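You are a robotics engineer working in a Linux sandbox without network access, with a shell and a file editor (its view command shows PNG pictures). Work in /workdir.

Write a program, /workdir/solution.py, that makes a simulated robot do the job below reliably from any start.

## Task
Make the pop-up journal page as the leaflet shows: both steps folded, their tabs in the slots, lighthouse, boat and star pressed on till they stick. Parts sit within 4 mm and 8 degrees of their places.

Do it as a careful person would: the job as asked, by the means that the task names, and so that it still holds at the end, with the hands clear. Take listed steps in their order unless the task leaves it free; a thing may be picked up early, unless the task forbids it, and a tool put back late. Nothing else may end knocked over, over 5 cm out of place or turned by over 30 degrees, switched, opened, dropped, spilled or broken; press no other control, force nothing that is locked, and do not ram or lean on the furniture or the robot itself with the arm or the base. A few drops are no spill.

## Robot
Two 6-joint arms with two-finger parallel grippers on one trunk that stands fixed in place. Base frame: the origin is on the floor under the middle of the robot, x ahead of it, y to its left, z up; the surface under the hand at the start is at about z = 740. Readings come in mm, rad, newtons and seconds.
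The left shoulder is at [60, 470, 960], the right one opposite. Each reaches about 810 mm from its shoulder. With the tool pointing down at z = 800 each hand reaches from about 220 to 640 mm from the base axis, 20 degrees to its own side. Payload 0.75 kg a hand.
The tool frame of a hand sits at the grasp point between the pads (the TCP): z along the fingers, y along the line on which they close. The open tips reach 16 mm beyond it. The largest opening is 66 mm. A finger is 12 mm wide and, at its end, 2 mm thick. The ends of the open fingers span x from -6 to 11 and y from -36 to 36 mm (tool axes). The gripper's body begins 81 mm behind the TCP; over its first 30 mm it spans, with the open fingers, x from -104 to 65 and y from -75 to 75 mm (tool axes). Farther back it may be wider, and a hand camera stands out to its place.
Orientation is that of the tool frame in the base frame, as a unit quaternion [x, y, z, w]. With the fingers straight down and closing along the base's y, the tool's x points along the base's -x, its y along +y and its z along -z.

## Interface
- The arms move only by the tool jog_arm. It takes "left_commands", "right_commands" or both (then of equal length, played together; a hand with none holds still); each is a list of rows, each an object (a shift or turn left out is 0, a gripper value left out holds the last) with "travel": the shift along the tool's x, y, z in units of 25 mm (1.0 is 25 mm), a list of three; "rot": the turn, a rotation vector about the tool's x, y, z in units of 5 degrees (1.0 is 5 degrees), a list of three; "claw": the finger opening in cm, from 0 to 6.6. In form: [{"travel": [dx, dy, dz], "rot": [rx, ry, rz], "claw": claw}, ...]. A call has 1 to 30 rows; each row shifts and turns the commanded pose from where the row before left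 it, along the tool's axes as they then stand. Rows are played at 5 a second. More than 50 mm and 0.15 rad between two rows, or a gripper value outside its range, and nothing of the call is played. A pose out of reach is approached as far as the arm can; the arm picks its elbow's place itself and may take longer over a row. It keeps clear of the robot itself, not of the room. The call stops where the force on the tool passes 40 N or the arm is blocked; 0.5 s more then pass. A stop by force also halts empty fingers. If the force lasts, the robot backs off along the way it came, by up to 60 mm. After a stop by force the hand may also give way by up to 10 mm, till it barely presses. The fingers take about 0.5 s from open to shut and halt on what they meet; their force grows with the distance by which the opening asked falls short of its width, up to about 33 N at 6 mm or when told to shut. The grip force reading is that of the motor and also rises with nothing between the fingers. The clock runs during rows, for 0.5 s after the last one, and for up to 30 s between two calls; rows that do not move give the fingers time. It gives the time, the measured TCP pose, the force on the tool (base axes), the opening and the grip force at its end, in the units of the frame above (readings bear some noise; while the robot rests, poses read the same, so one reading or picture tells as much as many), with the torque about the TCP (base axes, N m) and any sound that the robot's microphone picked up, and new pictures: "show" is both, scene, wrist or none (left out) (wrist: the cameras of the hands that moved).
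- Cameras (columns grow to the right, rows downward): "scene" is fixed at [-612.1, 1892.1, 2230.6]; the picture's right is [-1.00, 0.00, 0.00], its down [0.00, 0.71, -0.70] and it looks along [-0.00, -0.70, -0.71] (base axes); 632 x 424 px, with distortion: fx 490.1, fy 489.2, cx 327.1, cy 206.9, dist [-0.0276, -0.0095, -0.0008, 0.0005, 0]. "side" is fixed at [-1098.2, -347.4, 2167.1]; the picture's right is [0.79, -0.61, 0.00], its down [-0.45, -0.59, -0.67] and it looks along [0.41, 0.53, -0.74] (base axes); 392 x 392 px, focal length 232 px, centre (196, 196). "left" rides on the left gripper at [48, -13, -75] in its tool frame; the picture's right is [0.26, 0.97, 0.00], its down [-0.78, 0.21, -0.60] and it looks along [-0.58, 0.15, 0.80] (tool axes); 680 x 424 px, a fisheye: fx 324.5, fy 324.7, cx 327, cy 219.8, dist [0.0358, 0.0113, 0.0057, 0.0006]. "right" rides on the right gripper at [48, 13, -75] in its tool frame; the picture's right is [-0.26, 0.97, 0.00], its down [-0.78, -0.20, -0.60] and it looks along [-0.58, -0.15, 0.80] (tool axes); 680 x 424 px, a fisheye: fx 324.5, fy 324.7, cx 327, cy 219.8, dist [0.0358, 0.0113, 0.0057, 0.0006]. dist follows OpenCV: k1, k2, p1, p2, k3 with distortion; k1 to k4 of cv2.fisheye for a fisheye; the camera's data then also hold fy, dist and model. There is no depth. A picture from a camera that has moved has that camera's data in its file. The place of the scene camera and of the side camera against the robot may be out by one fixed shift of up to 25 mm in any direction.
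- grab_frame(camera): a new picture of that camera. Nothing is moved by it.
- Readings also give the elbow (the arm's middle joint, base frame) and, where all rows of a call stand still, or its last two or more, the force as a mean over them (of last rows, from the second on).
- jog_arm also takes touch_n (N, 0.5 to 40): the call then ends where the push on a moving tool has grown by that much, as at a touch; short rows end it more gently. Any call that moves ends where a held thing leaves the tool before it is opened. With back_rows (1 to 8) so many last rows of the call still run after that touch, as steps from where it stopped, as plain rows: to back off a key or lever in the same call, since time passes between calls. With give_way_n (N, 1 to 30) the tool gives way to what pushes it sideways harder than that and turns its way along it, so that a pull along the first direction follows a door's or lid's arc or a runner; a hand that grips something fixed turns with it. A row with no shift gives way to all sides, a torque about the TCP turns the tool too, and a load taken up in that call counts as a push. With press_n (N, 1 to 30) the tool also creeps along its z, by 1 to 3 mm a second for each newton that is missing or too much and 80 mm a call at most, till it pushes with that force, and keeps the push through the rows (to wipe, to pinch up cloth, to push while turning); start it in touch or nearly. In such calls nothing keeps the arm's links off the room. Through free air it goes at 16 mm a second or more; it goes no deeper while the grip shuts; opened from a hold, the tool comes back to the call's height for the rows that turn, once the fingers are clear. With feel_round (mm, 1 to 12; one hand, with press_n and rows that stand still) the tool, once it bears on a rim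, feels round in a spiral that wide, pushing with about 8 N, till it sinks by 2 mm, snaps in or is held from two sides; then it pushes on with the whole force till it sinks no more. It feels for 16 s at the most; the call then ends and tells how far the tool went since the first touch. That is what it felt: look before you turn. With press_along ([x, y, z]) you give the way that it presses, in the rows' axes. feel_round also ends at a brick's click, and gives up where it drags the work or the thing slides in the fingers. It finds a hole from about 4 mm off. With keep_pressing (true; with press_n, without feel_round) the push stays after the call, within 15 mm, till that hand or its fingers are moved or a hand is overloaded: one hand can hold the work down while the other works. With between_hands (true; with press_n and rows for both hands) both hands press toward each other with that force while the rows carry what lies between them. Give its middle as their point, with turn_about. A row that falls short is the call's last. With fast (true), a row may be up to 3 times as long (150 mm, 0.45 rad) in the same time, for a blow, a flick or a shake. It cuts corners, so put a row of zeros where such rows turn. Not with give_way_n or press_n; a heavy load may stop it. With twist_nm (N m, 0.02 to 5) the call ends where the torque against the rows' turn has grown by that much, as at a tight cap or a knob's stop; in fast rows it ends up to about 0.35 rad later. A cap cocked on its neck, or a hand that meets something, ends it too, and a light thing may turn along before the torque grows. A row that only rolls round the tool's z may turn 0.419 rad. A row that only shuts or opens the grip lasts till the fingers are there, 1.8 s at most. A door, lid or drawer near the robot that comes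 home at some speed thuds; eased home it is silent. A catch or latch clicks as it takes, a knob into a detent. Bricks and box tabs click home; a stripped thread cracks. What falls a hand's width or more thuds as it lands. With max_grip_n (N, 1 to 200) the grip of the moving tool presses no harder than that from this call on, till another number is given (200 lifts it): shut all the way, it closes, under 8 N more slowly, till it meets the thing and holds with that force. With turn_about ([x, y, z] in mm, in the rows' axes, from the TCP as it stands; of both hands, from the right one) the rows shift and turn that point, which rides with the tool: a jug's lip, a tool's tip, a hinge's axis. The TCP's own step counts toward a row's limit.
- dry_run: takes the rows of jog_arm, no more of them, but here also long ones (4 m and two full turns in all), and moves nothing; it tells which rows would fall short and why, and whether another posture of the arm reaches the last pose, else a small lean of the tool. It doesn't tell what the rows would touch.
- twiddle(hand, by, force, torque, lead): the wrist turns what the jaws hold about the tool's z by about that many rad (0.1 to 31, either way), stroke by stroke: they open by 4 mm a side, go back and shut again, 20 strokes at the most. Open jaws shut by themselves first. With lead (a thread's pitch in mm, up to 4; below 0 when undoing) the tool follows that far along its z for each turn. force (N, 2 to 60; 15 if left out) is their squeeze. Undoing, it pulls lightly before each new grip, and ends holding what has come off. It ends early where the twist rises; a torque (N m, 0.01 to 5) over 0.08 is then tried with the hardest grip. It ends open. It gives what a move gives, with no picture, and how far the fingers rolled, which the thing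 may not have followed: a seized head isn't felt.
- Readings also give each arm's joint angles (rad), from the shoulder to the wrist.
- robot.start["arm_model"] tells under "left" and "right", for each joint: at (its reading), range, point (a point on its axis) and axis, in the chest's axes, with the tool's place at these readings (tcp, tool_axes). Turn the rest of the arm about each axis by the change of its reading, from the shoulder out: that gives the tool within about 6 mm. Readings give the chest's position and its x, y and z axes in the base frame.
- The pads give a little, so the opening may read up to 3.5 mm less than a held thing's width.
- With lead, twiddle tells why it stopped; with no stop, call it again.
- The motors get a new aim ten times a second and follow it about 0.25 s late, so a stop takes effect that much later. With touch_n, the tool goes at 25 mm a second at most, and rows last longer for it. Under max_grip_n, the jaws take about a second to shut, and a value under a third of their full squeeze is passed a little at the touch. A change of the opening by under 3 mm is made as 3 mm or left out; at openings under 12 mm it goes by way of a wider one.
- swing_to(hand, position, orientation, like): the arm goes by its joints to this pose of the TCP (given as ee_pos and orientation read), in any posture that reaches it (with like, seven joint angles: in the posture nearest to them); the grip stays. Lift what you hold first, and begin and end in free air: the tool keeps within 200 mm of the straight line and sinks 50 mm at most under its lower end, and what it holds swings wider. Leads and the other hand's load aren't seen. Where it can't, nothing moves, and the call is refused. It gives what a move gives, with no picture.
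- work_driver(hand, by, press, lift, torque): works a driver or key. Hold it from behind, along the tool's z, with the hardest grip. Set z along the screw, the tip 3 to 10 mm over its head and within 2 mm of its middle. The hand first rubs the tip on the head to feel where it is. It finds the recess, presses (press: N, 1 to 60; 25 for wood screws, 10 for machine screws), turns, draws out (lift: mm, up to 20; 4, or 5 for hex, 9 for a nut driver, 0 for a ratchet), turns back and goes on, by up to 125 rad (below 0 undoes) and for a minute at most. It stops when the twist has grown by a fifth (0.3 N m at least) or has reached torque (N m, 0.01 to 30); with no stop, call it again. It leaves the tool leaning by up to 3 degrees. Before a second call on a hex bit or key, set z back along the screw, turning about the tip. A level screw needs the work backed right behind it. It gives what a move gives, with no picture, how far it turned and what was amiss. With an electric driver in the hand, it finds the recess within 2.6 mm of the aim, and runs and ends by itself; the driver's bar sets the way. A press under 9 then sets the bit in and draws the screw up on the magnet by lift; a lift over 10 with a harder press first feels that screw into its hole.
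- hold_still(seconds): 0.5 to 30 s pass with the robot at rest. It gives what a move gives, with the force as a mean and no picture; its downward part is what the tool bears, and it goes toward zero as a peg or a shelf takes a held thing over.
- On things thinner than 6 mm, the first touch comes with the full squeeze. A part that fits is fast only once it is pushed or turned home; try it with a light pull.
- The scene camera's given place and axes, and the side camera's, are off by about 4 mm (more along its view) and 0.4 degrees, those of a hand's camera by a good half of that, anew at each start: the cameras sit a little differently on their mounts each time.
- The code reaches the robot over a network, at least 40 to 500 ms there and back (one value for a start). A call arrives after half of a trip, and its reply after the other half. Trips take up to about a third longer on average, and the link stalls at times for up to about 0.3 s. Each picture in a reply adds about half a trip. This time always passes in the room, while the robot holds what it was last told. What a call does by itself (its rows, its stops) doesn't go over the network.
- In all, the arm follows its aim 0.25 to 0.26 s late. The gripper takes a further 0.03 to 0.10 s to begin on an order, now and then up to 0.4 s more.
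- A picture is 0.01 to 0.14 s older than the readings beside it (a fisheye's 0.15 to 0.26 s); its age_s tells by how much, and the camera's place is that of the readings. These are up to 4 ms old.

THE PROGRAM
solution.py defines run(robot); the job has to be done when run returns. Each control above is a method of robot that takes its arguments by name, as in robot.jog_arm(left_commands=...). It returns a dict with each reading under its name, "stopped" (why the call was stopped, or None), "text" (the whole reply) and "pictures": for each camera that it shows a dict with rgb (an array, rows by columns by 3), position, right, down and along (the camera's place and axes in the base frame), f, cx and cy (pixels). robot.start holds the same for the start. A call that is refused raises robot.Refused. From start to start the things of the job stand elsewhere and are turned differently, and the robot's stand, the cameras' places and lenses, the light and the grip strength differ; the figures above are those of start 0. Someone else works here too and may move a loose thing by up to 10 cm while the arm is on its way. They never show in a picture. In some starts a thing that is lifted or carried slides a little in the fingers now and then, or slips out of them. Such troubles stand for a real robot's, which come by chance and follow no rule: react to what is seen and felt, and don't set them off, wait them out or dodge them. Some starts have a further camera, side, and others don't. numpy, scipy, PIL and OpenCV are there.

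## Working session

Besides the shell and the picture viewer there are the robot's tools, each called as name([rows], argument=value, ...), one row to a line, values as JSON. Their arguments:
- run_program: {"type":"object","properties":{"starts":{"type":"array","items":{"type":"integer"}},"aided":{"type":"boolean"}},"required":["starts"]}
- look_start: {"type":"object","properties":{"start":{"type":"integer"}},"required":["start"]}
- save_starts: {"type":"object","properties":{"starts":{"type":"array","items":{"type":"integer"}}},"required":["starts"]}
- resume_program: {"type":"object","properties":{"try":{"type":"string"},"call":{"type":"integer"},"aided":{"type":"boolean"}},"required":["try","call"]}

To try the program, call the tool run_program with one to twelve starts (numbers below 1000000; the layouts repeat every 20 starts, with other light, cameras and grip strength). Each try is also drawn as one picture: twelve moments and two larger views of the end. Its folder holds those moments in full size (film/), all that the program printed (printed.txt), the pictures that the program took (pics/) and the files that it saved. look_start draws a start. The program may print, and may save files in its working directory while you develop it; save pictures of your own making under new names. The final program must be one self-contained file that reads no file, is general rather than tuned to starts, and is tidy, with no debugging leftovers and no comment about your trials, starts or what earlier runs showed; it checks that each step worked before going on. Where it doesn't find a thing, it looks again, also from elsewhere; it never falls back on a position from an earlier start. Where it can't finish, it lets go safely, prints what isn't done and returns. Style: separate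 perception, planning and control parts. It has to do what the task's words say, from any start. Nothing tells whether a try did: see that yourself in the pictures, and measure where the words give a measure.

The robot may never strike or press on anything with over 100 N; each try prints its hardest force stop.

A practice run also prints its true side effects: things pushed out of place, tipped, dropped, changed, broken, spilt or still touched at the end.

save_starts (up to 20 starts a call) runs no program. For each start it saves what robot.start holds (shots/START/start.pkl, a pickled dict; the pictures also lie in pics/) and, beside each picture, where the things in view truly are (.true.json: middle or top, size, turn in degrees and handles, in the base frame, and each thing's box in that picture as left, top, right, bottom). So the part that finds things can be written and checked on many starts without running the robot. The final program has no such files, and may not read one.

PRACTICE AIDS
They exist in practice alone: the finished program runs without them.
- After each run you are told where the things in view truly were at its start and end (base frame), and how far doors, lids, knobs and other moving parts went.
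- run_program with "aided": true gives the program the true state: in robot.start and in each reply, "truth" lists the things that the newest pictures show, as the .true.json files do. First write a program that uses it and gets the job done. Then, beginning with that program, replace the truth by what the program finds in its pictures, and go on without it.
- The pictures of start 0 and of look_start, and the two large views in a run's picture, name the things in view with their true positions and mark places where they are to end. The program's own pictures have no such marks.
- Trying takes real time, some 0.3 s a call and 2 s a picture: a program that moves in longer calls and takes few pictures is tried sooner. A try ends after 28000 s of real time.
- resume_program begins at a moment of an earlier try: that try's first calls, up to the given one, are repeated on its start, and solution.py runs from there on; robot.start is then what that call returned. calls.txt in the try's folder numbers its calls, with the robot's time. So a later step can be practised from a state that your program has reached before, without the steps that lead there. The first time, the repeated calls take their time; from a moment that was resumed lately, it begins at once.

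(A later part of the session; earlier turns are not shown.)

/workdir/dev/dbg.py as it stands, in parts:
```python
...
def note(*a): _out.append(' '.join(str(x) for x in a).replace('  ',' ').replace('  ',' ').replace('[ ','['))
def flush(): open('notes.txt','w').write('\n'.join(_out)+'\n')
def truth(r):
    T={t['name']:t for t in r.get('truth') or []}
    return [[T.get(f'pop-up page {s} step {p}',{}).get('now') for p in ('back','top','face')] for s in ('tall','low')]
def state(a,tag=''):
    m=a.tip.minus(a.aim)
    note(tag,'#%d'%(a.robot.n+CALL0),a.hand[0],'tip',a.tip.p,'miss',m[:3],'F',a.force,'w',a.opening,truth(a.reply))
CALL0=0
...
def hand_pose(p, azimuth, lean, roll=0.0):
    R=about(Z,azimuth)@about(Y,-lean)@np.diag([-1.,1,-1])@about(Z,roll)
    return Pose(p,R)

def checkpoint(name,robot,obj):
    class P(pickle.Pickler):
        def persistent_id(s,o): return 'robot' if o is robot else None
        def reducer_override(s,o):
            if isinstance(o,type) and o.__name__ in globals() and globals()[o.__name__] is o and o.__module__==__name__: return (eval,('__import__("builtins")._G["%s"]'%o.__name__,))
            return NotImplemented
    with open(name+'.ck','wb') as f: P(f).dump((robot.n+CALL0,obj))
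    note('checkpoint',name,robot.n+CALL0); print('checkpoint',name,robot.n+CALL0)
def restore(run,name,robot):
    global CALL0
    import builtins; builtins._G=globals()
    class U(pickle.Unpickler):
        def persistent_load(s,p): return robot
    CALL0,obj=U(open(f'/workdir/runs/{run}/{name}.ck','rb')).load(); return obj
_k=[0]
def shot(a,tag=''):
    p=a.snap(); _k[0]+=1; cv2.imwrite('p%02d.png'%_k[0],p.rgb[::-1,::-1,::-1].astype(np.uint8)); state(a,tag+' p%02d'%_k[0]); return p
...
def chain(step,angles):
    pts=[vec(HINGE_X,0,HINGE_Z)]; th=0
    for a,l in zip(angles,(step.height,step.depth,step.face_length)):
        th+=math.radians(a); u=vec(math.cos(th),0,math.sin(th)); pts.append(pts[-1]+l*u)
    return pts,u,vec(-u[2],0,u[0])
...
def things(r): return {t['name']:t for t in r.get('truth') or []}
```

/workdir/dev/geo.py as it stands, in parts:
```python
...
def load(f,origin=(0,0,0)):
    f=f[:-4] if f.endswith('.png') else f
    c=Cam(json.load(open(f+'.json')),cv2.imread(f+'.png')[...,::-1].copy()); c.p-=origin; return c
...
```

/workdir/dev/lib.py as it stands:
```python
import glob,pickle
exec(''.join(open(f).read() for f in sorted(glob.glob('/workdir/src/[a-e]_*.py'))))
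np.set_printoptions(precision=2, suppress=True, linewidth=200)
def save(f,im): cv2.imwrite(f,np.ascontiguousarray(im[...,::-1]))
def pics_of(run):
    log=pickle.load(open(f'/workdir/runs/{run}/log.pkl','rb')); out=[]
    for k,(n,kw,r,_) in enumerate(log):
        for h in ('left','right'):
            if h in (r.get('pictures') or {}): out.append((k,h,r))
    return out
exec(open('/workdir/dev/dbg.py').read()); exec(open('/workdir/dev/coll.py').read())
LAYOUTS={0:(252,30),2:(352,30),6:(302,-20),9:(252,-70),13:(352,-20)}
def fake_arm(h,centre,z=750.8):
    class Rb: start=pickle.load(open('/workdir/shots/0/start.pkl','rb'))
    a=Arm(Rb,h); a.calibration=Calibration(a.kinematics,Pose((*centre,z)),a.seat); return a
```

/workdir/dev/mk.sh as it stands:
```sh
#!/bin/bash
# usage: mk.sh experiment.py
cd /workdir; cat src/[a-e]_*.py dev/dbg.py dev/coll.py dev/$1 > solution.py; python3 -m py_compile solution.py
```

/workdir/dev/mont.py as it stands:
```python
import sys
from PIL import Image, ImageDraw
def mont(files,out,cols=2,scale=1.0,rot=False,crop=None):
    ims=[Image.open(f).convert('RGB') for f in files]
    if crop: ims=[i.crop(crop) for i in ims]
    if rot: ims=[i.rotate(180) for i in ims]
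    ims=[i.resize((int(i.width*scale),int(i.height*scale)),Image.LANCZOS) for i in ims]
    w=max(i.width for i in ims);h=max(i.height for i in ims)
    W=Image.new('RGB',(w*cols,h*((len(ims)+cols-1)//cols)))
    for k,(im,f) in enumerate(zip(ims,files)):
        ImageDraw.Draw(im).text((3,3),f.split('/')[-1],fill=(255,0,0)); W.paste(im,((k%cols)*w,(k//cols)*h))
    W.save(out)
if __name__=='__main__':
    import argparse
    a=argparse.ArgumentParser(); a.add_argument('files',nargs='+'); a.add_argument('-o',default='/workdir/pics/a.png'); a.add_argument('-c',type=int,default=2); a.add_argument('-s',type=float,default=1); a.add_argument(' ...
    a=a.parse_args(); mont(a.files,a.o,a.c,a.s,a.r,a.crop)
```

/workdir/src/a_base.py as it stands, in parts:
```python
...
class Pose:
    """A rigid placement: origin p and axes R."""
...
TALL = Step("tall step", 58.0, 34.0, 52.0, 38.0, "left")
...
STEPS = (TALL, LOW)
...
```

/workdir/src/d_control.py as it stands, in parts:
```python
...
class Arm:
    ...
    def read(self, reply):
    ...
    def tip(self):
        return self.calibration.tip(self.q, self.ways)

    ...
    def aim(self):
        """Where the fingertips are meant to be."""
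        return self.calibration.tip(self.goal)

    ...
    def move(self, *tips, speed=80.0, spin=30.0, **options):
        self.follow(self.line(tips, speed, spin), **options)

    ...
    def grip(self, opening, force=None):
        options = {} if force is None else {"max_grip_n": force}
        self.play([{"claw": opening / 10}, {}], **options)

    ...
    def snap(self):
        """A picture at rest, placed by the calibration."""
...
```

```bash
cd /workdir; sed -e 's/, \[0.0, 0.0, 0.0\]\]//' -e 's/ F \[[^]]*\]//' runs/013_start0/notes.txt | grep -v page; python3 dev/mont.py runs/013_start0/p{01,02,06,07,09,16,19,36,39}.png -c 3 -s 0.7
```

```text
grab [75.6 12.1 6.9]
round p01 #99 l tip [81.8 71.3 117.4] miss [-0.2 -0.7 0.1] w 30.0 [[75.6, 12.1, 6.9]
held p02 #102 l tip [82.1 72.8 115.9] miss [0. 0.8 -1.4] w 0.8 [[75.6, 12.4, 6.5]
checkpoint held 102
[70.4 11.6 20.2] p03 #104 l tip [86.2 73. 113.6] miss [-0.1 1. -1.5] w 0.8 [[69.7, 15.0, 16.7]
[65.3 11.1 33.5] p04 #106 l tip [91.5 72.8 109.5] miss [1. 0.8 -2. ] w 0.8 [[61.5, 20.5, 26.7]
[60.1 10.5 46.7] p05 #108 l tip [95.4 72.9 105.2] miss [0.8 0.9 -1.5] w 0.8 [[56.5, 20.2, 39.5]
[55. 10. 60.] p06 #110 l tip [98.9 72.5 99.9] miss [0.2 0.5 -0.8] w 0.8 [[51.3, 20.5, 52.5]
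open p07 #112 l tip [98.2 72.3 99.2] miss [-0.5 0.3 -1.5] w 50.0 [[61.3, 11.9, 24.8]
out p08 #114 l tip [64.7 71.2 149.2] miss [0.5 -0.8 -0.6] w 50.0 [[61.3, 11.9, 24.8]
 p09 #115 r tip [28.7 -18.9 4.1] miss [3.7 2.5 0.8] w 66.0 [[61.3, 11.9, 24.8]
5s p10 #117 r tip [28.8 -18.8 4.1] miss [3.8 2.6 0.8] w 66.0 [[61.3, 11.9, 24.8]
grab [61.3 11.9 24.8]
round p11 #130 l tip [102.6 72.3 111.3] miss [0.8 0.3 0.5] w 29.2 [[61.3, 11.9, 24.8]
held p12 #133 l tip [103. 72.2 112. ] miss [1.2 0.2 1.2] w 1.2 [[61.4, 11.0, 24.7]
[49.7 10.2 48.6] p13 #135 l tip [113.5 72.2 101.4] miss [0.3 0.2 1.3] w 1.2 [[47.5, 16.1, 43.8]
[38.1 8.4 72.4] p14 #137 l tip [123.3 72.2 86. ] miss [0.8 0.2 1. ] w 1.2 [[34.1, 17.7, 65.6]
[26.6 6.7 96.2] p15 #140 l tip [129.5 71.6 66.7] miss [0.4 -0.4 0.4] w 1.2 [[21.5, 17.2, 89.8]
[15. 5. 120.] p16 #142 l tip [131.9 71.2 45.6] miss [-1. -0.9 0.8] w 1.2 [[9.8, 16.8, 112.9]
open p17 #144 l tip [131.6 71.5 44.6] miss [-1.4 -0.5 -0.3] w 50.0 [[15.1, 13.5, 86.8]
out p18 #146 l tip [87.2 71.9 82.6] miss [0.2 -0.1 -0.9] w 50.0 [[49.1, 13.3, 66.0]
 p19 #147 r tip [29. -18.7 4.2] miss [4. 2.7 1. ] w 66.0 [[49.1, 13.3, 66.0]
5s p20 #149 r tip [29. -18.6 4.3] miss [4. 2.8 1. ] w 66.0 [[49.2, 13.3, 66.0]
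grab [49.2 13.3 66. ]
round p21 #161 l tip [102.8 71.1 96.8] miss [-0.1 -0.9 1.1] w 28.8 [[45.8, 12.1, 60.3]
held p22 #164 l tip [103.5 69.2 98.4] miss [0.7 -2.8 2.7] w 1.2 [[47.5, 12.7, 67.7]
[39.4 27.5 64.5] p23 #167 l tip [105.4 69.2 92.1] miss [0.1 -2.8 2.5] w 1.2 [[41.3, 18.0, 73.7]
[29.6 41.7 63. ] p24 #169 l tip [107.3 69.1 87. ] miss [0.8 -2.9 4.7] w 1.2 [[36.3, 22.1, 77.6]
[19.8 55.8 61.5] p25 #172 l tip [106.5 68.9 78. ] miss [0.2 -3.1 4.1] w 1.2 [[23.4, 43.6, 72.3]
[10. 70. 60.] p26 #174 l tip [104.9 68.9 68.7] miss [0. -3.1 3.9] w 1.2 [[12.4, 60.7, 68.2]
open p27 #176 l tip [104.6 69.3 68.1] miss [-0.3 -2.7 3.3] w 50.0 [[28.4, 30.7, 65.3]
out p28 #178 l tip [58.4 74.1 100.3] miss [-0.4 2.1 -3.1] w 50.0 [[38.1, 30.0, 60.4]
 p29 #179 r tip [29.1 -18.4 4.3] miss [4.1 2.9 1. ] w 66.0 [[38.1, 30.0, 60.4]
5s p30 #181 r tip [29.2 -18.4 4.3] miss [4.2 3. 1. ] w 66.0 [[38.1, 30.0, 60.4]
grab [38.1 30. 60.4]
round p31 #189 l tip [106.8 71.6 89.6] miss [0.4 -0.4 -0.3] w 29.2 [[38.1, 30.0, 60.4]
held p32 #192 l tip [107.9 71.3 90.2] miss [1.5 -0.7 0.2] w 1.2 [[38.4, 29.3, 60.5]
[31.1 52.5 47.8] p33 #195 l tip [97.7 71. 86.7] miss [-1.2 -1. 0.5] w 1.2 [[32.2, 53.1, 47.4]
[24.1 75. 35.2] p34 #197 l tip [92. 71. 82.6] miss [1.4 -1. 3.3] w 1.2 [[28.4, 66.7, 40.7]
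[17. 97.5 22.6] p35 #199 l tip [81.2 70.8 72. ] miss [-0.7 -1.2 2.7] w 1.2 [[21.1, 93.5, 24.1]
[10. 120. 10.] p36 #201 l tip [73.6 70.6 56.4] miss [-0.2 -1.4 -0.1] w 1.2 [[11.1, 120.3, 9.7]
open p37 #203 l tip [71.5 71.6 53.5] miss [-2.3 -0.4 -3.1] w 50.0 [[25.8, 80.0, 40.9]
out p38 #205 l tip [26.2 73.2 93.1] miss [-1.6 1.2 -2. ] w 50.0 [[37.9, 63.9, 42.5]
 p39 #206 r tip [29.4 -18.3 4.2] miss [4.4 3.1 0.9] w 66.0 [[37.9, 63.9, 42.5]
5s p40 #208 r tip [29.5 -18.3 4.2] miss [4.5 3.1 0.9] w 66.0 [[37.9, 63.8, 42.5]
checkpoint creased 208
```

View /workdir/pics/a.png

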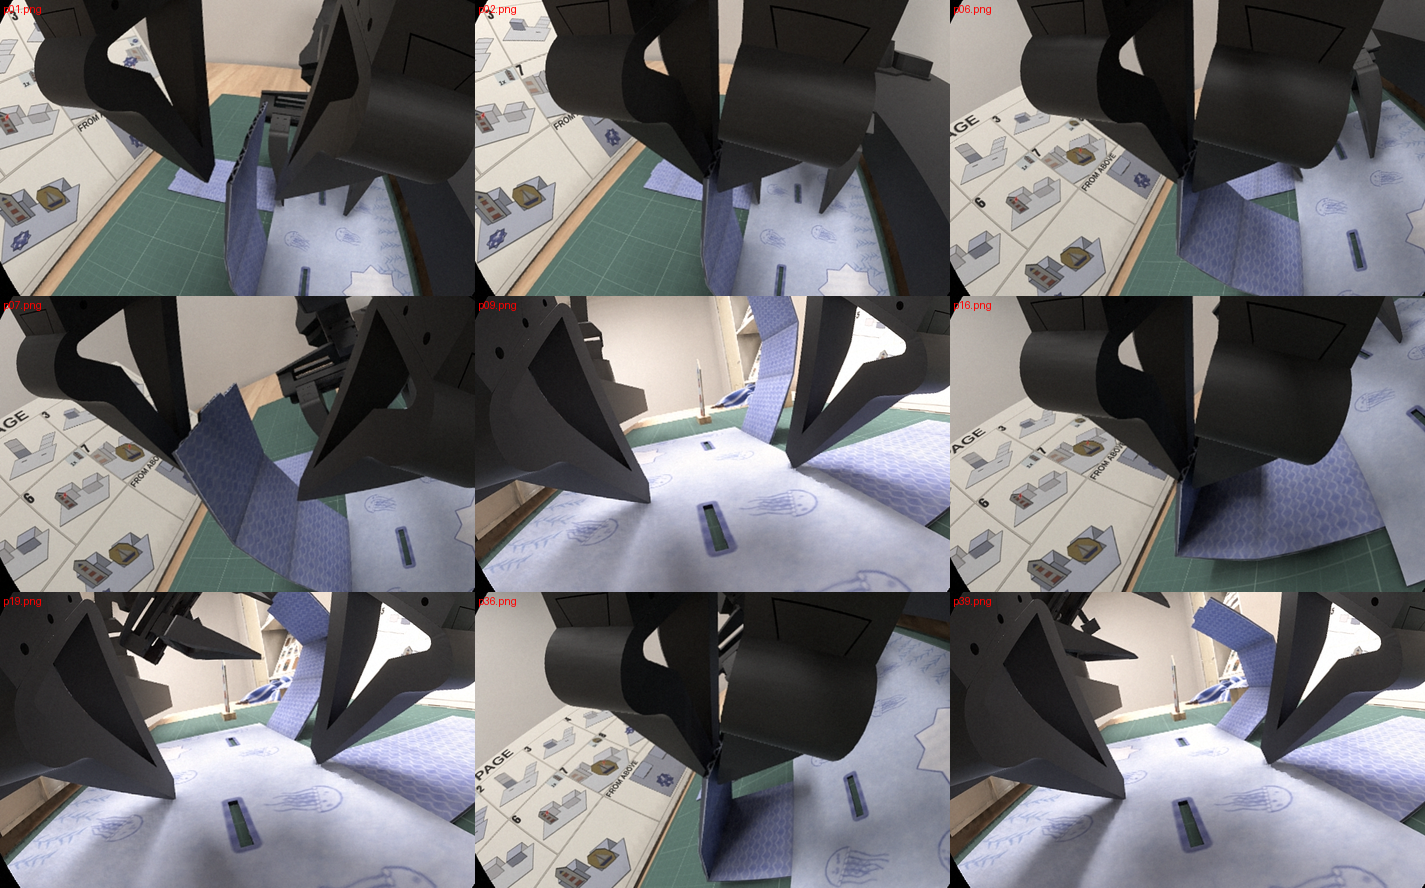

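```bash
cd /workdir; cat > dev/e13.py <<'E'
def body(robot):
    arms=restore('013_start0','creased',robot); L,R=arms['left'],arms['right']
    def st(tag): shot(L,tag); note('      page',things(L.reply).get('pop-up page',{}).get('centre'),'E',chain(TALL,truth(L.reply)[0])[0][3] if None not in truth(L.reply)[0] else '',[ (k,v) for k,v in L.reply.items() if 'sound' in k or 'heard' in k or 'micro' in k])
    RL=hand_pose((0,0,0),-90,20).R; dx=1
    def at(x,z,y=66): return Pose((x+dx,y,z),RL)
    L.move(at(40,140),at(135,130),opening=0,free=True); L.move(at(135,25),free=True); st('behind')
    L.move(at(110,25),at(90,38),at(70,42),speed=40); st('90')
    L.move(at(52,38),speed=30); st('115')
    L.move(at(42,31),speed=20); st('135'); shot(R)
    L.move(at(52,38),at(70,42),at(100,42),speed=40); st('off')
    L.move(at(110,110),opening=66,free=True); L.move(at(52,100),free=True); st('over'); shot(R)
    checkpoint('hook',robot,arms)
    for x,z in((52,70),(50,55),(46,42),(42,30),(40,22)):
        L.move(at(x,z),speed=20); st('down')
    shot(R)
    for w in (58,50,45,41):
        L.move(at(73-w/2-(66-w)*0.08,22),speed=20,opening=w); st('close')
    shot(R)
    for z in (18,14):
        L.move(at(50.5,z),speed=10); st('slide')
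    L.grip(66); st('open'); L.move(at(51,100),speed=40); st('up'); shot(R)
    checkpoint('done',robot,arms)
E
dev/mk.sh e13.py
```

```text
(no output)
```

resume_program(try="013_start0", call=208, aided=true)

```text
start 0: the program ran to its end; ended at 389 s after 48 calls; force stops 0; side effects: popup page is still touched; picture: runs/014_start0/film.png
truly, at the start (base frame, mm): gummed lighthouse cutout middle [302.0, 250.0, 796.0], turned -90.0 degrees; gummed boat cutout middle [300.0, -190.0, 783.0], turned -90.0 degrees; gummed paper star middle [400.0, 250.0, 779.0], turned -90.0 degrees; pop-up page low step back middle [341.0, -22.0, 750.0], turned to 0.1 degrees (shut 90.0, open 0.0); pop-up page middle [252.0, 30.0, 750.0], turned -90.0 degrees; pop-up page low step top middle [386.0, -22.0, 750.0], turned to 0.0 degrees (shut 90.0, open 0.0); pop-up project board middle [330.0, 30.0, 759.0], turned -90.0 degrees; pop-up page tall step back middle [348.0, 88.0, 750.0], turned to 0.1 degrees (shut 90.0, open 0.0); pop-up page low step face middle [431.0, -22.0, 750.0], turned to 0.0 degrees (shut 90.0, open 0.0); pop-up page tall step top middle [393.0, 88.0, 750.0], turned to 0.0 degrees (shut 90.0, open 0.0); pop-up page tall step face middle [438.0, 88.0, 750.0], turned to 0.0 degrees (shut 90.0, open 0.0); cotton cloth middle [498.0, 569.0, 759.0], its own corners [[570.0, 681.0, 755.0], [473.0, 645.0, 741.0], [364.0, 637.0, 741.0], [544.0, 463.0, 741.0]], 31% lying open; pop-up leaflet middle [613.0, 28.0, 873.0], turned -90.0 degrees
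truly, at the end (base frame, mm): gummed lighthouse cutout middle [304.0, 252.0, 796.0], turned -90.0 degrees; gummed boat cutout middle [301.0, -188.0, 783.0], turned -90.0 degrees; gummed paper star middle [401.0, 252.0, 779.0], turned -90.0 degrees; pop-up page middle [253.0, 33.0, 750.0], turned -90.0 degrees; pop-up page tall step face middle [315.0, 91.0, 815.0], turned to 27.4 degrees (shut 90.0, open 0.0); pop-up project board middle [331.0, 32.0, 759.0], turned -90.0 degrees; pop-up page low step back middle [342.0, -19.0, 750.0], turned to 0.0 degrees (shut 90.0, open 0.0); pop-up page tall step top middle [353.0, 91.0, 793.0], turned to 99.4 degrees (shut 90.0, open 0.0); pop-up page tall step back middle [344.0, 91.0, 765.0], turned to 34.0 degrees (shut 90.0, open 0.0); pop-up page low step top middle [387.0, -19.0, 750.0], turned to 0.0 degrees (shut 90.0, open 0.0); pop-up page low step face middle [432.0, -18.0, 750.0], turned to 0.0 degrees (shut 90.0, open 0.0); pop-up leaflet middle [613.0, 28.0, 873.0], turned -90.0 degrees
truly, parts that move: pop-up page low step back turns from 90 (shut) to 0 (open) degrees: 0.1 at the start, 0 to 0.1 on the way, 0 at the end; pop-up page low step top turns from 90 (shut) to 0 (open) degrees: 0 at the start, 0 to 0 on the way, 0 at the end; pop-up page tall step back turns from 90 (shut) to 0 (open) degrees: 0.1 at the start, 0.1 to 136.1 on the way, 34 at the end; pop-up page low step face turns from 90 (shut) to 0 (open) degrees: 0 at the start, 0 to 0 on the way, 0 at the end; pop-up page tall step top turns from 90 (shut) to 0 (open) degrees: 0 at the start, 0 to 163.9 on the way, 99.4 at the end; pop-up page tall step face turns from 90 (shut) to 0 (open) degrees: 0 at the start, 0 to 112.9 on the way, 27.4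 at the end
checkpoint hook 226
checkpoint done 256
```

```bash
cd /workdir; cat > dev/n.sh <<'E'
#!/bin/bash
d=$(ls -d /workdir/runs/*/ | tail -1); [ -n "$1" ] && d=/workdir/runs/$1
sed -e 's/, \[0.0, 0.0, 0.0\]\]//' -e 's/ F \[[^]]*\]//' $d/notes.txt
E
chmod +x dev/n.sh; dev/n.sh
```

```text
behind p01 #211 l tip [138.6 65.9 22.4] miss [2.6 -0.1 -2.6] w 0.0 [[37.9, 63.8, 42.5]
  page [253.0, 33.0, 750.0] E [62.8 0. 97.5] []
90 p02 #214 l tip [69.5 68. 42. ] miss [-1.5 2. -0. ] w 0.0 [[98.8, 64.4, 42.5]
  page [253.0, 33.0, 750.0] E [-19.4 0. 39.8] []
115 p03 #217 l tip [52. 66.3 38. ] miss [-1. 0.3 0. ] w 0.0 [[120.1, 64.3, 42.5]
  page [253.0, 33.0, 750.0] E [-28.1 0. 4.7] []
135 p04 #219 l tip [42.5 66.6 31.2] miss [-0.5 0.6 0.2] w 0.0 [[135.8, 45.8, 37.8]
  page [253.0, 33.0, 750.0] E [-43.9 0. 2.6] []
 p05 #220 r tip [29.3 -18.2 4.1] miss [4.3 3.2 0.8] w 66.0 [[136.1, 45.4, 37.6]
off p06 #222 l tip [99.1 65.1 43.5] miss [-1.9 -0.9 1.5] w 0.0 [[75.8, 51.1, 37.3]
  page [253.0, 33.0, 750.0] E [11.8 0. 93.5] []
over p07 #225 l tip [51.5 65.2 99.3] miss [-1.5 -0.8 -0.7] w 66.0 [[75.8, 52.1, 37.3]
  page [253.0, 33.0, 750.0] E [11.1 0. 92.3] []
 p08 #226 r tip [29.3 -18.2 4.1] miss [4.3 3.2 0.8] w 66.0 [[75.8, 52.1, 37.3]
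checkpoint hook 226
down p09 #228 l tip [50.4 65.2 70.2] miss [-2.6 -0.8 0.2] w 66.0 [[75.1, 68.5, 43.3]
  page [253.0, 33.0, 750.0] E [3.1 0. 65.9] []
down p10 #230 l tip [48.8 65.5 56.5] miss [-2.2 -0.5 1.5] w 66.0 [[75.4, 77.7, 47.7]
  page [253.0, 33.0, 750.0] E [2.5 0. 48.9] []
down p11 #232 l tip [55.8 64.4 49. ] miss [8.8 -1.6 7. ] w 66.0 [[66.9, 106.8, 44.3]
  page [253.0, 33.0, 750.0] E [13.2 0. 20.3] []
down p12 #234 l tip [62.9 64.1 44.3] miss [19.9 -1.9 14.3] w 66.0 [[57.7, 126.0, 44.3]
  page [253.0, 33.0, 750.0] E [26.4 0. 3.4] []
down p13 #236 l tip [41.1 64.6 25.4] miss [0.1 -1.4 3.4] w 66.0 [[40.2, 155.9, 7.4]
  page [253.0, 33.0, 750.0] E [27.4 0. 2.2] []
 p14 #237 r tip [29.3 -18.2 4.1] miss [4.3 3.2 0.8] w 66.0 [[40.1, 156.1, 7.2]
close p15 #239 l tip [43.4 64.3 24.5] miss [-1. -1.7 2.5] w 56.8 [[36.8, 154.7, 12.7]
  page [253.0, 33.0, 750.0] E [28.8 0. 2.2] []
close p16 #241 l tip [46.4 64.2 24. ] miss [-1.3 -1.8 2. ] w 50.8 [[33.2, 154.2, 17.0]
  page [253.0, 33.0, 750.0] E [30.3 0. 2. ] []
close p17 #243 l tip [48. 64.2 24.4] miss [-1.8 -1.8 2.4] w 45.2 [[32.2, 152.1, 21.4]
  page [253.0, 33.0, 750.0] E [31.1 0. 2.3] []
close p18 #245 l tip [50. 64.5 24.1] miss [-1.5 -1.5 2.1] w 42.0 [[28.9, 151.6, 26.9]
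  page [253.0, 33.0, 750.0] E [33.1 0. 0.9] []
 p19 #246 r tip [29.3 -18.2 4.1] miss [4.3 3.2 0.8] w 66.0 [[28.5, 151.5, 27.4]
slide p20 #248 l tip [52.2 64.1 19.8] miss [0.7 -1.9 1.8] w 42.4 [[22.4, 157.0, 22.0]
  page [253.0, 33.0, 750.0] E [33.5 0. 1.1] []
slide p21 #251 l tip [51.1 65.6 15.4] miss [-0.4 -0.5 1.4] w 42.4 [[17.6, 161.8, 17.1]
  page [253.0, 33.0, 750.0] E [33.6 0. 1. ] []
open p22 #253 l tip [50.1 65.9 15. ] miss [-1.4 -0.1 1. ] w 66.0 [[10.5, 163.9, 18.4]
  page [253.0, 33.0, 750.0] E [34.6 0. 1.2] []
up p23 #255 l tip [52.8 63.9 101.4] miss [0.8 -2.1 1.4] w 66.0 [[34.0, 99.4, 27.4]
  page [253.0, 33.0, 750.0] E [39.8 0. 72.2] []
 p24 #256 r tip [29.4 -18.2 4.1] miss [4.4 3.2 0.8] w 66.0 [[34.0, 99.4, 27.4]
checkpoint done 256
```

```bash
cd /workdir; python3 dev/mont.py runs/014_start0/p{05,08,10,11,12,14}.png -c 3 -s 0.7
```

```text
(no output)
```

View /workdir/pics/a.png

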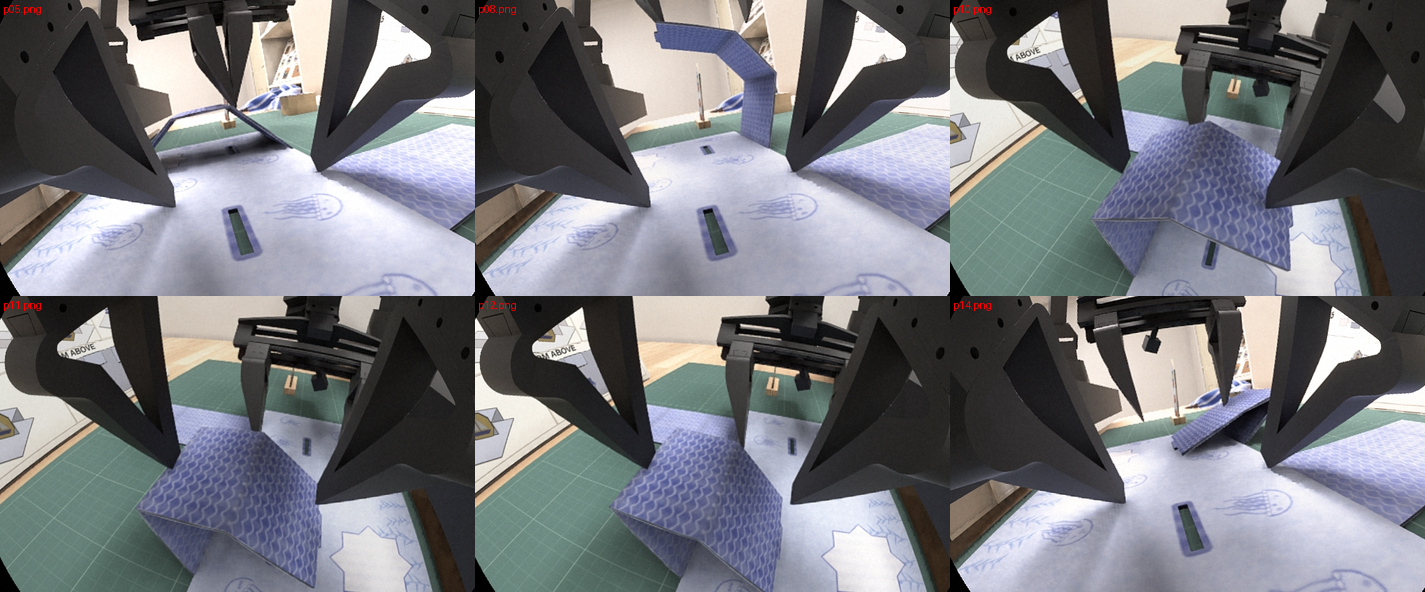

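```bash
cd /workdir; cat > dev/e14.py <<'E'
def body(robot):
    arms=restore('014_start0','hook',robot); L,R=arms['left'],arms['right']
    def st(tag): shot(L,tag); note('      page',things(L.reply).get('pop-up page',{}).get('centre'),'E',chain(TALL,truth(L.reply)[0])[0][3] if None not in truth(L.reply)[0] else '',[ (k,v) for k,v in L.reply.items() if not k.startswith(('left','right','chest')) and k not in('t','text','truth','pictures','stopped')])
    RL=hand_pose((0,0,0),-90,20).R; dx=1
    def at(x,z,y=66): return Pose((x+dx,y,z),RL)
    for x,z in((62,95),(58,70),(58,55),(56,42),(47,34),(40,28),(38,22)):
        L.move(at(x,z),speed=20); st('down')
    shot(R)
    checkpoint('astride',robot,arms)
    for w in (58,50,45,41):
        L.move(at(71.5-w/2,20),speed=20,opening=w); st('close')
    shot(R)
    for z in (16,12):
        L.move(at(51,z),speed=10); st('slide')
    L.grip(66); st('open'); L.move(at(51,100),speed=40); st('up'); shot(R)
    checkpoint('done',robot,arms)
E
dev/mk.sh e14.py
```

```text
(no output)
```

resume_program(try="014_start0", call=226, aided=true)

```text
start 0: the program ran to its end; ended at 397 s after 35 calls; force stops 0; side effects: popup page is still touched; picture: runs/015_start0/film.png
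truly, at the start (base frame, mm): gummed lighthouse cutout middle [302.0, 250.0, 796.0], turned -90.0 degrees; gummed boat cutout middle [300.0, -190.0, 783.0], turned -90.0 degrees; gummed paper star middle [400.0, 250.0, 779.0], turned -90.0 degrees; pop-up page low step back middle [341.0, -22.0, 750.0], turned to 0.1 degrees (shut 90.0, open 0.0); pop-up page middle [252.0, 30.0, 750.0], turned -90.0 degrees; pop-up page low step top middle [386.0, -22.0, 750.0], turned to 0.0 degrees (shut 90.0, open 0.0); pop-up project board middle [330.0, 30.0, 759.0], turned -90.0 degrees; pop-up page tall step back middle [348.0, 88.0, 750.0], turned to 0.1 degrees (shut 90.0, open 0.0); pop-up page low step face middle [431.0, -22.0, 750.0], turned to 0.0 degrees (shut 90.0, open 0.0); pop-up page tall step top middle [393.0, 88.0, 750.0], turned to 0.0 degrees (shut 90.0, open 0.0); pop-up page tall step face middle [438.0, 88.0, 750.0], turned to 0.0 degrees (shut 90.0, open 0.0); cotton cloth middle [498.0, 569.0, 759.0], its own corners [[570.0, 681.0, 755.0], [473.0, 645.0, 741.0], [364.0, 637.0, 741.0], [544.0, 463.0, 741.0]], 31% lying open; pop-up leaflet middle [613.0, 28.0, 873.0], turned -90.0 degrees
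truly, at the end (base frame, mm): gummed lighthouse cutout middle [304.0, 252.0, 796.0], turned -90.0 degrees; gummed boat cutout middle [301.0, -188.0, 783.0], turned -90.0 degrees; gummed paper star middle [401.0, 251.0, 779.0], turned -90.0 degrees; pop-up page middle [253.0, 33.0, 750.0], turned -90.0 degrees; pop-up page tall step face middle [280.0, 91.0, 822.0], turned to 44.5 degrees (shut 90.0, open 0.0); pop-up page tall step top middle [321.0, 91.0, 813.0], turned to 64.7 degrees (shut 90.0, open 0.0); pop-up project board middle [331.0, 32.0, 759.0], turned -90.0 degrees; pop-up page low step back middle [343.0, -19.0, 750.0], turned to 0.0 degrees (shut 90.0, open 0.0); pop-up page tall step back middle [329.0, 91.0, 775.0], turned to 76.1 degrees (shut 90.0, open 0.0); pop-up page low step top middle [388.0, -19.0, 750.0], turned to 0.0 degrees (shut 90.0, open 0.0); pop-up page low step face middle [432.0, -19.0, 750.0], turned to 0.0 degrees (shut 90.0, open 0.0); pop-up leaflet middle [613.0, 28.0, 873.0], turned -90.0 degrees
truly, parts that move: pop-up page low step back turns from 90 (shut) to 0 (open) degrees: 0.1 at the start, 0 to 0.1 on the way, 0 at the end; pop-up page low step top turns from 90 (shut) to 0 (open) degrees: 0 at the start, 0 to 0 on the way, 0 at the end; pop-up page tall step back turns from 90 (shut) to 0 (open) degrees: 0.1 at the start, 0.1 to 136.1 on the way, 76.1 at the end; pop-up page low step face turns from 90 (shut) to 0 (open) degrees: 0 at the start, 0 to 0 on the way, 0 at the end; pop-up page tall step top turns from 90 (shut) to 0 (open) degrees: 0 at the start, 0 to 110.1 on the way, 64.7 at the end; pop-up page tall step face turns from 90 (shut) to 0 (open) degrees: 0 at the start, 0 to 55 on the way, 44.5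 at the end
checkpoint astride 241
checkpoint done 261
```

```bash
cd /workdir; dev/n.sh
```

```text
down p01 #228 l tip [61.6 65. 95.5] miss [-1.4 -1. 0.5] w 66.0 [[75.8, 52.1, 37.3]
  page [253.0, 33.0, 750.0] E [11.1 0. 92.3] []
down p02 #230 l tip [57.3 66.2 70.5] miss [-1.7 0.2 0.5] w 66.0 [[75.5, 69.8, 41.5]
  page [253.0, 33.0, 750.0] E [2.1 0. 65.2] []
down p03 #232 l tip [56.7 65.3 54.1] miss [-2.3 -0.7 -0.9] w 66.0 [[75.3, 82.1, 49.3]
  page [253.0, 33.0, 750.0] E [3.4 0. 41.5] []
down p04 #234 l tip [55.8 66.5 41.7] miss [-1.2 0.5 -0.3] w 66.0 [[77.2, 91.6, 50.3]
  page [253.0, 33.0, 750.0] E [5.4 0. 25.7] []
down p05 #236 l tip [46.9 66.2 34.9] miss [-1.1 0.2 0.9] w 66.0 [[81.5, 89.7, 50.6]
  page [253.0, 33.0, 750.0] E [2.9 0. 23. ] []
down p06 #238 l tip [40.2 66.5 28.3] miss [-0.8 0.5 0.3] w 66.0 [[88.4, 87.0, 51.4]
  page [253.0, 33.0, 750.0] E [-0.7 0. 17.7] []
down p07 #240 l tip [38.3 66.5 22.1] miss [-0.7 0.5 0.1] w 66.0 [[92.6, 87.3, 51.6]
  page [253.0, 33.0, 750.0] E [-1.5 0. 12. ] []
 p08 #241 r tip [29.4 -18.2 4.1] miss [4.4 3.2 0.8] w 66.0 [[92.8, 87.2, 51.6]
checkpoint astride 241
close p09 #243 l tip [42.9 65.2 21.2] miss [-0.6 -0.8 1.2] w 57.2 [[92.1, 93.3, 55.0]
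  page [253.0, 33.0, 750.0] E [5.6 0. 4. ] []
close p10 #246 l tip [46.9 65.2 21.4] miss [-0.6 -0.8 1.4] w 53.2 [[86.7, 101.0, 51.4]
  page [253.0, 33.0, 750.0] E [9.7 0. 3. ] []
close p11 #248 l tip [48.2 65.3 21.3] miss [-1.8 -0.7 1.3] w 52.8 [[85.4, 102.1, 51.7]
  page [253.0, 33.0, 750.0] E [10.9 0. 3. ] []
close p12 #250 l tip [49.4 65.2 21.2] miss [-2.6 -0.8 1.2] w 52.4 [[83.4, 104.7, 49.9]
  page [253.0, 33.0, 750.0] E [11.9 0. 3. ] []
 p13 #251 r tip [29.5 -18.2 4. ] miss [4.5 3.2 0.7] w 66.0 [[83.3, 104.8, 49.9]
slide p14 #253 l tip [50.7 64.9 20.9] miss [-1.3 -1.1 4.9] w 52.8 [[81.2, 107.9, 47.1]
  page [253.0, 33.0, 750.0] E [12.6 0. 2.9] []
slide p15 #256 l tip [51.8 64.5 20.1] miss [-0.2 -1.5 8.1] w 53.2 [[79.9, 110.1, 44.9]
  page [253.0, 33.0, 750.0] E [12.9 0. 2.8] []
open p16 #258 l tip [51.2 64.2 20.5] miss [-0.8 -1.8 8.5] w 65.6 [[82.2, 102.5, 48.9]
  page [253.0, 33.0, 750.0] E [9.5 0. 7.3] []
up p17 #260 l tip [53.1 67.9 101.1] miss [1.1 1.9 1.1] w 65.6 [[76.1, 64.7, 44.5]
  page [253.0, 33.0, 750.0] E [3.3 0. 69. ] []
 p18 #261 r tip [29.6 -18.3 4.1] miss [4.6 3.1 0.8] w 66.0 [[76.1, 64.7, 44.5]
checkpoint done 261
```

```bash
cd /workdir; cat > dev/lg.py <<'E'
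import sys
exec(open('/workdir/dev/lib.py').read())
log=pickle.load(open(f'/workdir/runs/{sys.argv[1]}/log.pkl','rb')); h=sys.argv[2]; a,b=int(sys.argv[3]),int(sys.argv[4])
for k,(n,kw,r,_) in list(enumerate(log))[a:b]:
    print(k,n,r['t'],r[h+'_contact_force'],r[h+'_grip_width'],r[h+'_grip_force'],[(k,v) for k,v in r.items() if not k.startswith(('left_','right_','chest')) and k not in('t','text','truth','pictures','stopped')])
E
python3 dev/lg.py 015_start0 left 12 33;  python3 dev/mont.py runs/015_start0/p{08,09,10,12,13,15}.png -c 3 -s 0.7
```

```text
12 jog_arm 367.7 [0.6, -1.5, 1.5] 66.0 0.1 [("left joints allow a turn about the tool's z of", [1.92, -4.014])]
13 jog_arm 369.1 [0.8, -1.0, 1.7] 66.0 0.1 [("left joints allow a turn about the tool's z of", [1.92, -4.014])]
14 jog_arm 369.9 [1.6, 0.2, 1.5] 66.0 0.0 [("left joints allow a turn about the tool's z of", [1.92, -4.014])]
15 jog_arm 370.9 [1.1, -1.0, 2.4] 66.0 0.1 [("right joints allow a turn about the tool's z of", [4.014, -0.873])]
16 jog_arm 372.9 [-1.8, 1.4, 1.5] 57.2 0.3 [("left joints allow a turn about the tool's z of", [1.92, -4.014])]
17 jog_arm 373.8 [-1.7, 2.9, 0.7] 57.2 0.2 [("left joints allow a turn about the tool's z of", [1.92, -4.014])]
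18 jog_arm 375.0 [-3.2, 2.1, 3.2] 53.6 8.0 [("left joints allow a turn about the tool's z of", [1.92, -4.014])]
19 jog_arm 375.8 [-2.1, 2.8, 2.7] 53.2 8.2 [("left joints allow a turn about the tool's z of", [1.92, -4.014])]
20 jog_arm 377.0 [-3.4, 3.0, 3.4] 53.2 8.1 [("left joints allow a turn about the tool's z of", [1.92, -4.014])]
21 jog_arm 378.7 [-1.9, 1.8, 4.3] 52.8 8.8 [("left joints allow a turn about the tool's z of", [1.92, -4.014])]
22 jog_arm 379.6 [-3.6, 3.6, 3.5] 52.8 9.0 [("left joints allow a turn about the tool's z of", [1.92, -4.014])]
23 jog_arm 380.7 [-3.6, 3.9, 6.3] 52.4 8.2 [("left joints allow a turn about the tool's z of", [1.92, -4.014])]
24 jog_arm 381.6 [-3.1, 4.2, 5.7] 52.4 7.9 [("left joints allow a turn about the tool's z of", [1.92, -4.014])]
25 jog_arm 382.6 [-3.7, 4.9, 5.1] 52.4 8.1 [("right joints allow a turn about the tool's z of", [4.014, -0.873])]
26 jog_arm 384.0 [-1.0, 1.8, 13.0] 52.8 10.1 [("left joints allow a turn about the tool's z of", [1.92, -4.189])]
27 jog_arm 384.9 [-1.3, 1.7, 12.9] 52.8 9.4 [("left joints allow a turn about the tool's z of", [1.92, -4.189])]
28 jog_arm 386.3 [-2.0, 3.8, 17.0] 53.2 10.9 [("left joints allow a turn about the tool's z of", [1.92, -4.189])]
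29 jog_arm 387.2 [-1.7, 3.9, 16.7] 53.6 11.4 [("left joints allow a turn about the tool's z of", [1.92, -4.189])]
30 jog_arm 388.3 [-1.3, 3.2, 16.3] 53.2 10.9 [("left joints allow a turn about the tool's z of", [1.92, -4.189])]
31 jog_arm 390.5 [-0.6, -0.7, 0.0] 65.6 0.6 [("left joints allow a turn about the tool's z of", [1.92, -4.014])]
32 jog_arm 391.4 [0.6, -0.3, -0.7] 65.6 0.2 [("left joints allow a turn about the tool's z of", [1.92, -4.014])]
```

View /workdir/pics/a.png

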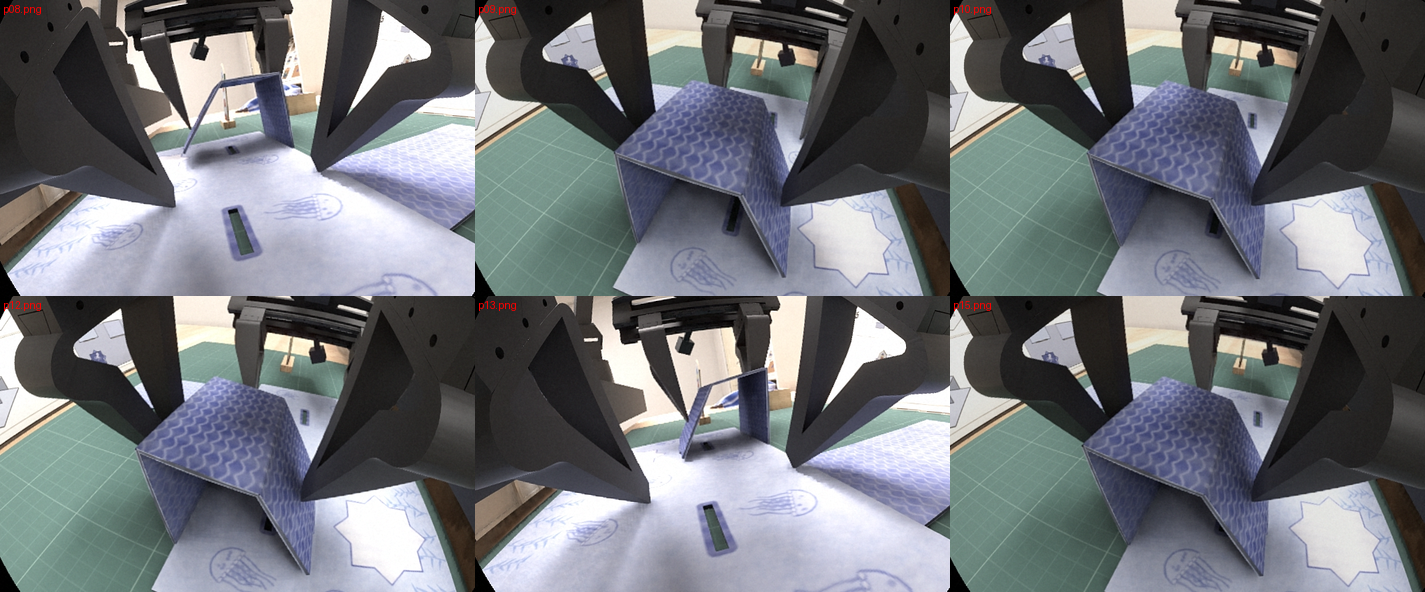

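```bash
cd /workdir; cat >> dev/dbg.py <<'E'
def extras(r): return [(k,v) for k,v in r.items() if not k.startswith(('left','right','chest')) and k not in('t','text','truth','pictures','stopped')]
def sst(a,tag,k=0):
    p=a.snap(); _k[0]+=1; cv2.imwrite('p%02d.png'%_k[0],p.rgb[::-1,::-1,::-1].astype(np.uint8))
    ang=truth(a.reply)[k]; tab=''
    if None not in ang: pts,u,n=chain(STEPS[k],ang); tab=(pts[3]+3*u)[[0,2]]
    ex=[e for _,_,r,_ in a.robot.log[sst.n:] for e in extras(r)]; sst.n=len(a.robot.log)
    note(tag,'p%02d'%_k[0],'#%d'%(a.robot.n+CALL0),a.hand[0],a.tip.p,'miss',a.tip.p-a.aim.p,'w',a.opening,a.reply[a.hand+'_grip_force'],ang,'tab',tab,things(a.reply).get('pop-up page',{}).get('centre'),ex or '')
sst.n=1
E
cat > dev/e15.py <<'E'
def body(robot):
    arms=restore('015_start0','astride',robot); L,R=arms['left'],arms['right']
    def st(tag): sst(L,tag)
    RL=hand_pose((0,0,0),-90,20).R; dx=1
    def at(x,z,y=66): return Pose((x+dx,y,z),RL)
    for w,z in ((60,24),(54,26),(48,27),(44,27)):
        L.move(at(71.5-w/2,z),speed=20,opening=w); st('close')
    shot(R)
    for z in (24,21,18):
        L.move(at(49.5,z),speed=10); st('slide')
    for w in (40,36):
        L.move(at(71.5-w/2,18),speed=20,opening=w); st('close')
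    shot(R)
    for z in (15,12):
        L.move(at(52,z),speed=10); st('slide')
    L.grip(66); st('open'); L.move(at(51,100),speed=40); st('up'); shot(R)
    checkpoint('done',robot,arms)
E
dev/mk.sh e15.py
```

```text
(no output)
```

resume_program(try="015_start0", call=241, aided=true)

```text
start 0: the program ran to its end; ended at 406 s after 29 calls; force stops 0; side effects: popup page is still touched; picture: runs/016_start0/film.png
truly, at the start (base frame, mm): gummed lighthouse cutout middle [302.0, 250.0, 796.0], turned -90.0 degrees; gummed boat cutout middle [300.0, -190.0, 783.0], turned -90.0 degrees; gummed paper star middle [400.0, 250.0, 779.0], turned -90.0 degrees; pop-up page low step back middle [341.0, -22.0, 750.0], turned to 0.1 degrees (shut 90.0, open 0.0); pop-up page middle [252.0, 30.0, 750.0], turned -90.0 degrees; pop-up page low step top middle [386.0, -22.0, 750.0], turned to 0.0 degrees (shut 90.0, open 0.0); pop-up project board middle [330.0, 30.0, 759.0], turned -90.0 degrees; pop-up page tall step back middle [348.0, 88.0, 750.0], turned to 0.1 degrees (shut 90.0, open 0.0); pop-up page low step face middle [431.0, -22.0, 750.0], turned to 0.0 degrees (shut 90.0, open 0.0); pop-up page tall step top middle [393.0, 88.0, 750.0], turned to 0.0 degrees (shut 90.0, open 0.0); pop-up page tall step face middle [438.0, 88.0, 750.0], turned to 0.0 degrees (shut 90.0, open 0.0); cotton cloth middle [498.0, 569.0, 759.0], its own corners [[570.0, 681.0, 755.0], [473.0, 645.0, 741.0], [364.0, 637.0, 741.0], [544.0, 463.0, 741.0]], 31% lying open; pop-up leaflet middle [613.0, 28.0, 873.0], turned -90.0 degrees
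truly, at the end (base frame, mm): gummed lighthouse cutout middle [304.0, 251.0, 796.0], turned -90.0 degrees; gummed boat cutout middle [301.0, -189.0, 783.0], turned -90.0 degrees; gummed paper star middle [401.0, 251.0, 779.0], turned -90.0 degrees; pop-up page middle [253.0, 32.0, 750.0], turned -90.0 degrees; pop-up page tall step face middle [278.0, 91.0, 813.0], turned to 44.4 degrees (shut 90.0, open 0.0); pop-up page tall step top middle [319.0, 91.0, 810.0], turned to 73.5 degrees (shut 90.0, open 0.0); pop-up project board middle [331.0, 31.0, 759.0], turned -90.0 degrees; pop-up page low step back middle [343.0, -19.0, 750.0], turned to 0.0 degrees (shut 90.0, open 0.0); pop-up page tall step back middle [329.0, 91.0, 775.0], turned to 76.3 degrees (shut 90.0, open 0.0); pop-up page low step top middle [388.0, -19.0, 750.0], turned to 0.0 degrees (shut 90.0, open 0.0); pop-up page low step face middle [432.0, -19.0, 750.0], turned to 0.0 degrees (shut 90.0, open 0.0); pop-up leaflet middle [613.0, 28.0, 873.0], turned -90.0 degrees
truly, parts that move: pop-up page low step back turns from 90 (shut) to 0 (open) degrees: 0.1 at the start, 0 to 0.1 on the way, 0 at the end; pop-up page low step top turns from 90 (shut) to 0 (open) degrees: 0 at the start, 0 to 0 on the way, 0 at the end; pop-up page tall step back turns from 90 (shut) to 0 (open) degrees: 0.1 at the start, 0.1 to 92.8 on the way, 76.3 at the end; pop-up page low step face turns from 90 (shut) to 0 (open) degrees: 0 at the start, 0 to 0 on the way, 0 at the end; pop-up page tall step top turns from 90 (shut) to 0 (open) degrees: 0 at the start, 0 to 127.4 on the way, 73.5 at the end; pop-up page tall step face turns from 90 (shut) to 0 (open) degrees: 0 at the start, 0 to 65.9 on the way, 44.4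 at the end
checkpoint done 270
```

```bash
cd /workdir; dev/n.sh
```

```text
close p01 #243 l [42.8 65.5 24.7] miss [0.3 -0.5 0.7] w 60.0 0.6 [92.4, 90.4, 54.1] tab [0.9 4.8] [253.0, 33.0, 750.0] 
close p02 #245 l [46.5 65.7 27.4] miss [1. -0.3 1.4] w 51.6 0.7 [90.1, 91.9, 62.2] tab [8.9 2.1] [253.0, 33.0, 750.0] 
close p03 #247 l [47.9 65.6 27.9] miss [-0.6 -0.4 0.9] w 48.8 3.2 [89.5, 93.6, 63.7] tab [11.6 0.3] [253.0, 33.0, 750.0] 
close p04 #249 l [48.9 65.7 28.1] miss [-1.7 -0.3 1.1] w 48.0 8.6 [88.8, 93.6, 65.8] tab [13.4 0.3] [253.0, 33.0, 750.0] 
 p05 #250 r tip [29.5 -18.2 4.1] miss [4.5 3.2 0.8] w 66.0 [[88.6, 93.9, 65.8]
slide p06 #252 l [50.6 65.3 27.8] miss [0.1 -0.7 3.8] w 48.0 9.6 [85.5, 98.0, 62.1] tab [14.3 0.4] [253.0, 33.0, 750.0] 
slide p07 #254 l [52.6 65.3 27.1] miss [2.1 -0.7 6.1] w 48.8 10.4 [82.8, 102.1, 58.0] tab [14.5 0.3] [253.0, 33.0, 750.0] 
slide p08 #256 l [53.4 65.1 27.1] miss [2.9 -0.9 9.1] w 48.8 11.2 [81.7, 103.5, 56.6] tab [14.6 0.4] [253.0, 33.0, 750.0] 
close p09 #258 l [57.3 64.8 25.2] miss [4.8 -1.2 7.2] w 50.8 11.9 [76.0, 112.4, 46.9] tab [14.8 0.4] [253.0, 33.0, 750.0] 
close p10 #260 l [57.8 65. 24.8] miss [3.3 -1. 6.8] w 51.2 12.5 [75.0, 113.8, 45.4] tab [14.9 0.5] [253.0, 33.0, 750.0] 
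 p11 #261 r tip [29.7 -18.3 4. ] miss [4.7 3. 0.7] w 66.0 [[74.9, 114.0, 45.4]
slide p12 #263 l [59.5 64.5 24. ] miss [6.5 -1.5 9. ] w 52.4 11.4 [72.7, 117.7, 40.9] tab [14.9 0.5] [253.0, 32.0, 750.0] 
slide p13 #265 l [62.7 64. 22.1] miss [9.7 -2. 10.1] w 54.4 10.9 [67.7, 127.3, 28.9] tab [14.8 0.6] [253.0, 32.0, 750.0] 
open p14 #267 l [51.5 64.9 11.9] miss [-1.5 -1.1 -0.1] w 66.0 0.0 [80.1, 109.2, 46.3] tab [11.5 0.5] [253.0, 32.0, 750.0] 
up p15 #269 l [50.6 65.8 102.1] miss [-1.4 -0.2 2.1] w 66.0 0.1 [76.3, 73.5, 44.4] tab [-1.9 55.7] [253.0, 32.0, 750.0] 
 p16 #270 r tip [29.7 -18.3 4.1] miss [4.6 3. 0.8] w 66.0 [[76.3, 73.5, 44.4]
checkpoint done 270
```

```bash
cd /workdir; cat > dev/e16.py <<'E'
def body(robot):
    arms=restore('015_start0','astride',robot); L,R=arms['left'],arms['right']
    def st(tag): sst(L,tag)
    RL=hand_pose((0,0,0),-90,20).R; dx=1
    def at(x,z,y=66): return Pose((x+dx,y,z),RL)
    L.move(at(38,16),speed=20); st('low')
    for w,z in ((61,18),(56,21),(51,24),(46,27),(42,30),(38,32)):
        L.move(at(70.5-max(w,39.6)/2,z),speed=20,opening=w); st('close')
    shot(R)
    for z in (29,26,23,20,17):
        L.move(at(50.7,z),speed=10); st('slide')
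    shot(R)
    L.grip(66); st('open'); L.move(at(51,100),speed=40); st('up'); shot(R)
    checkpoint('done',robot,arms)
E
dev/mk.sh e16.py
```

```text
(no output)
```

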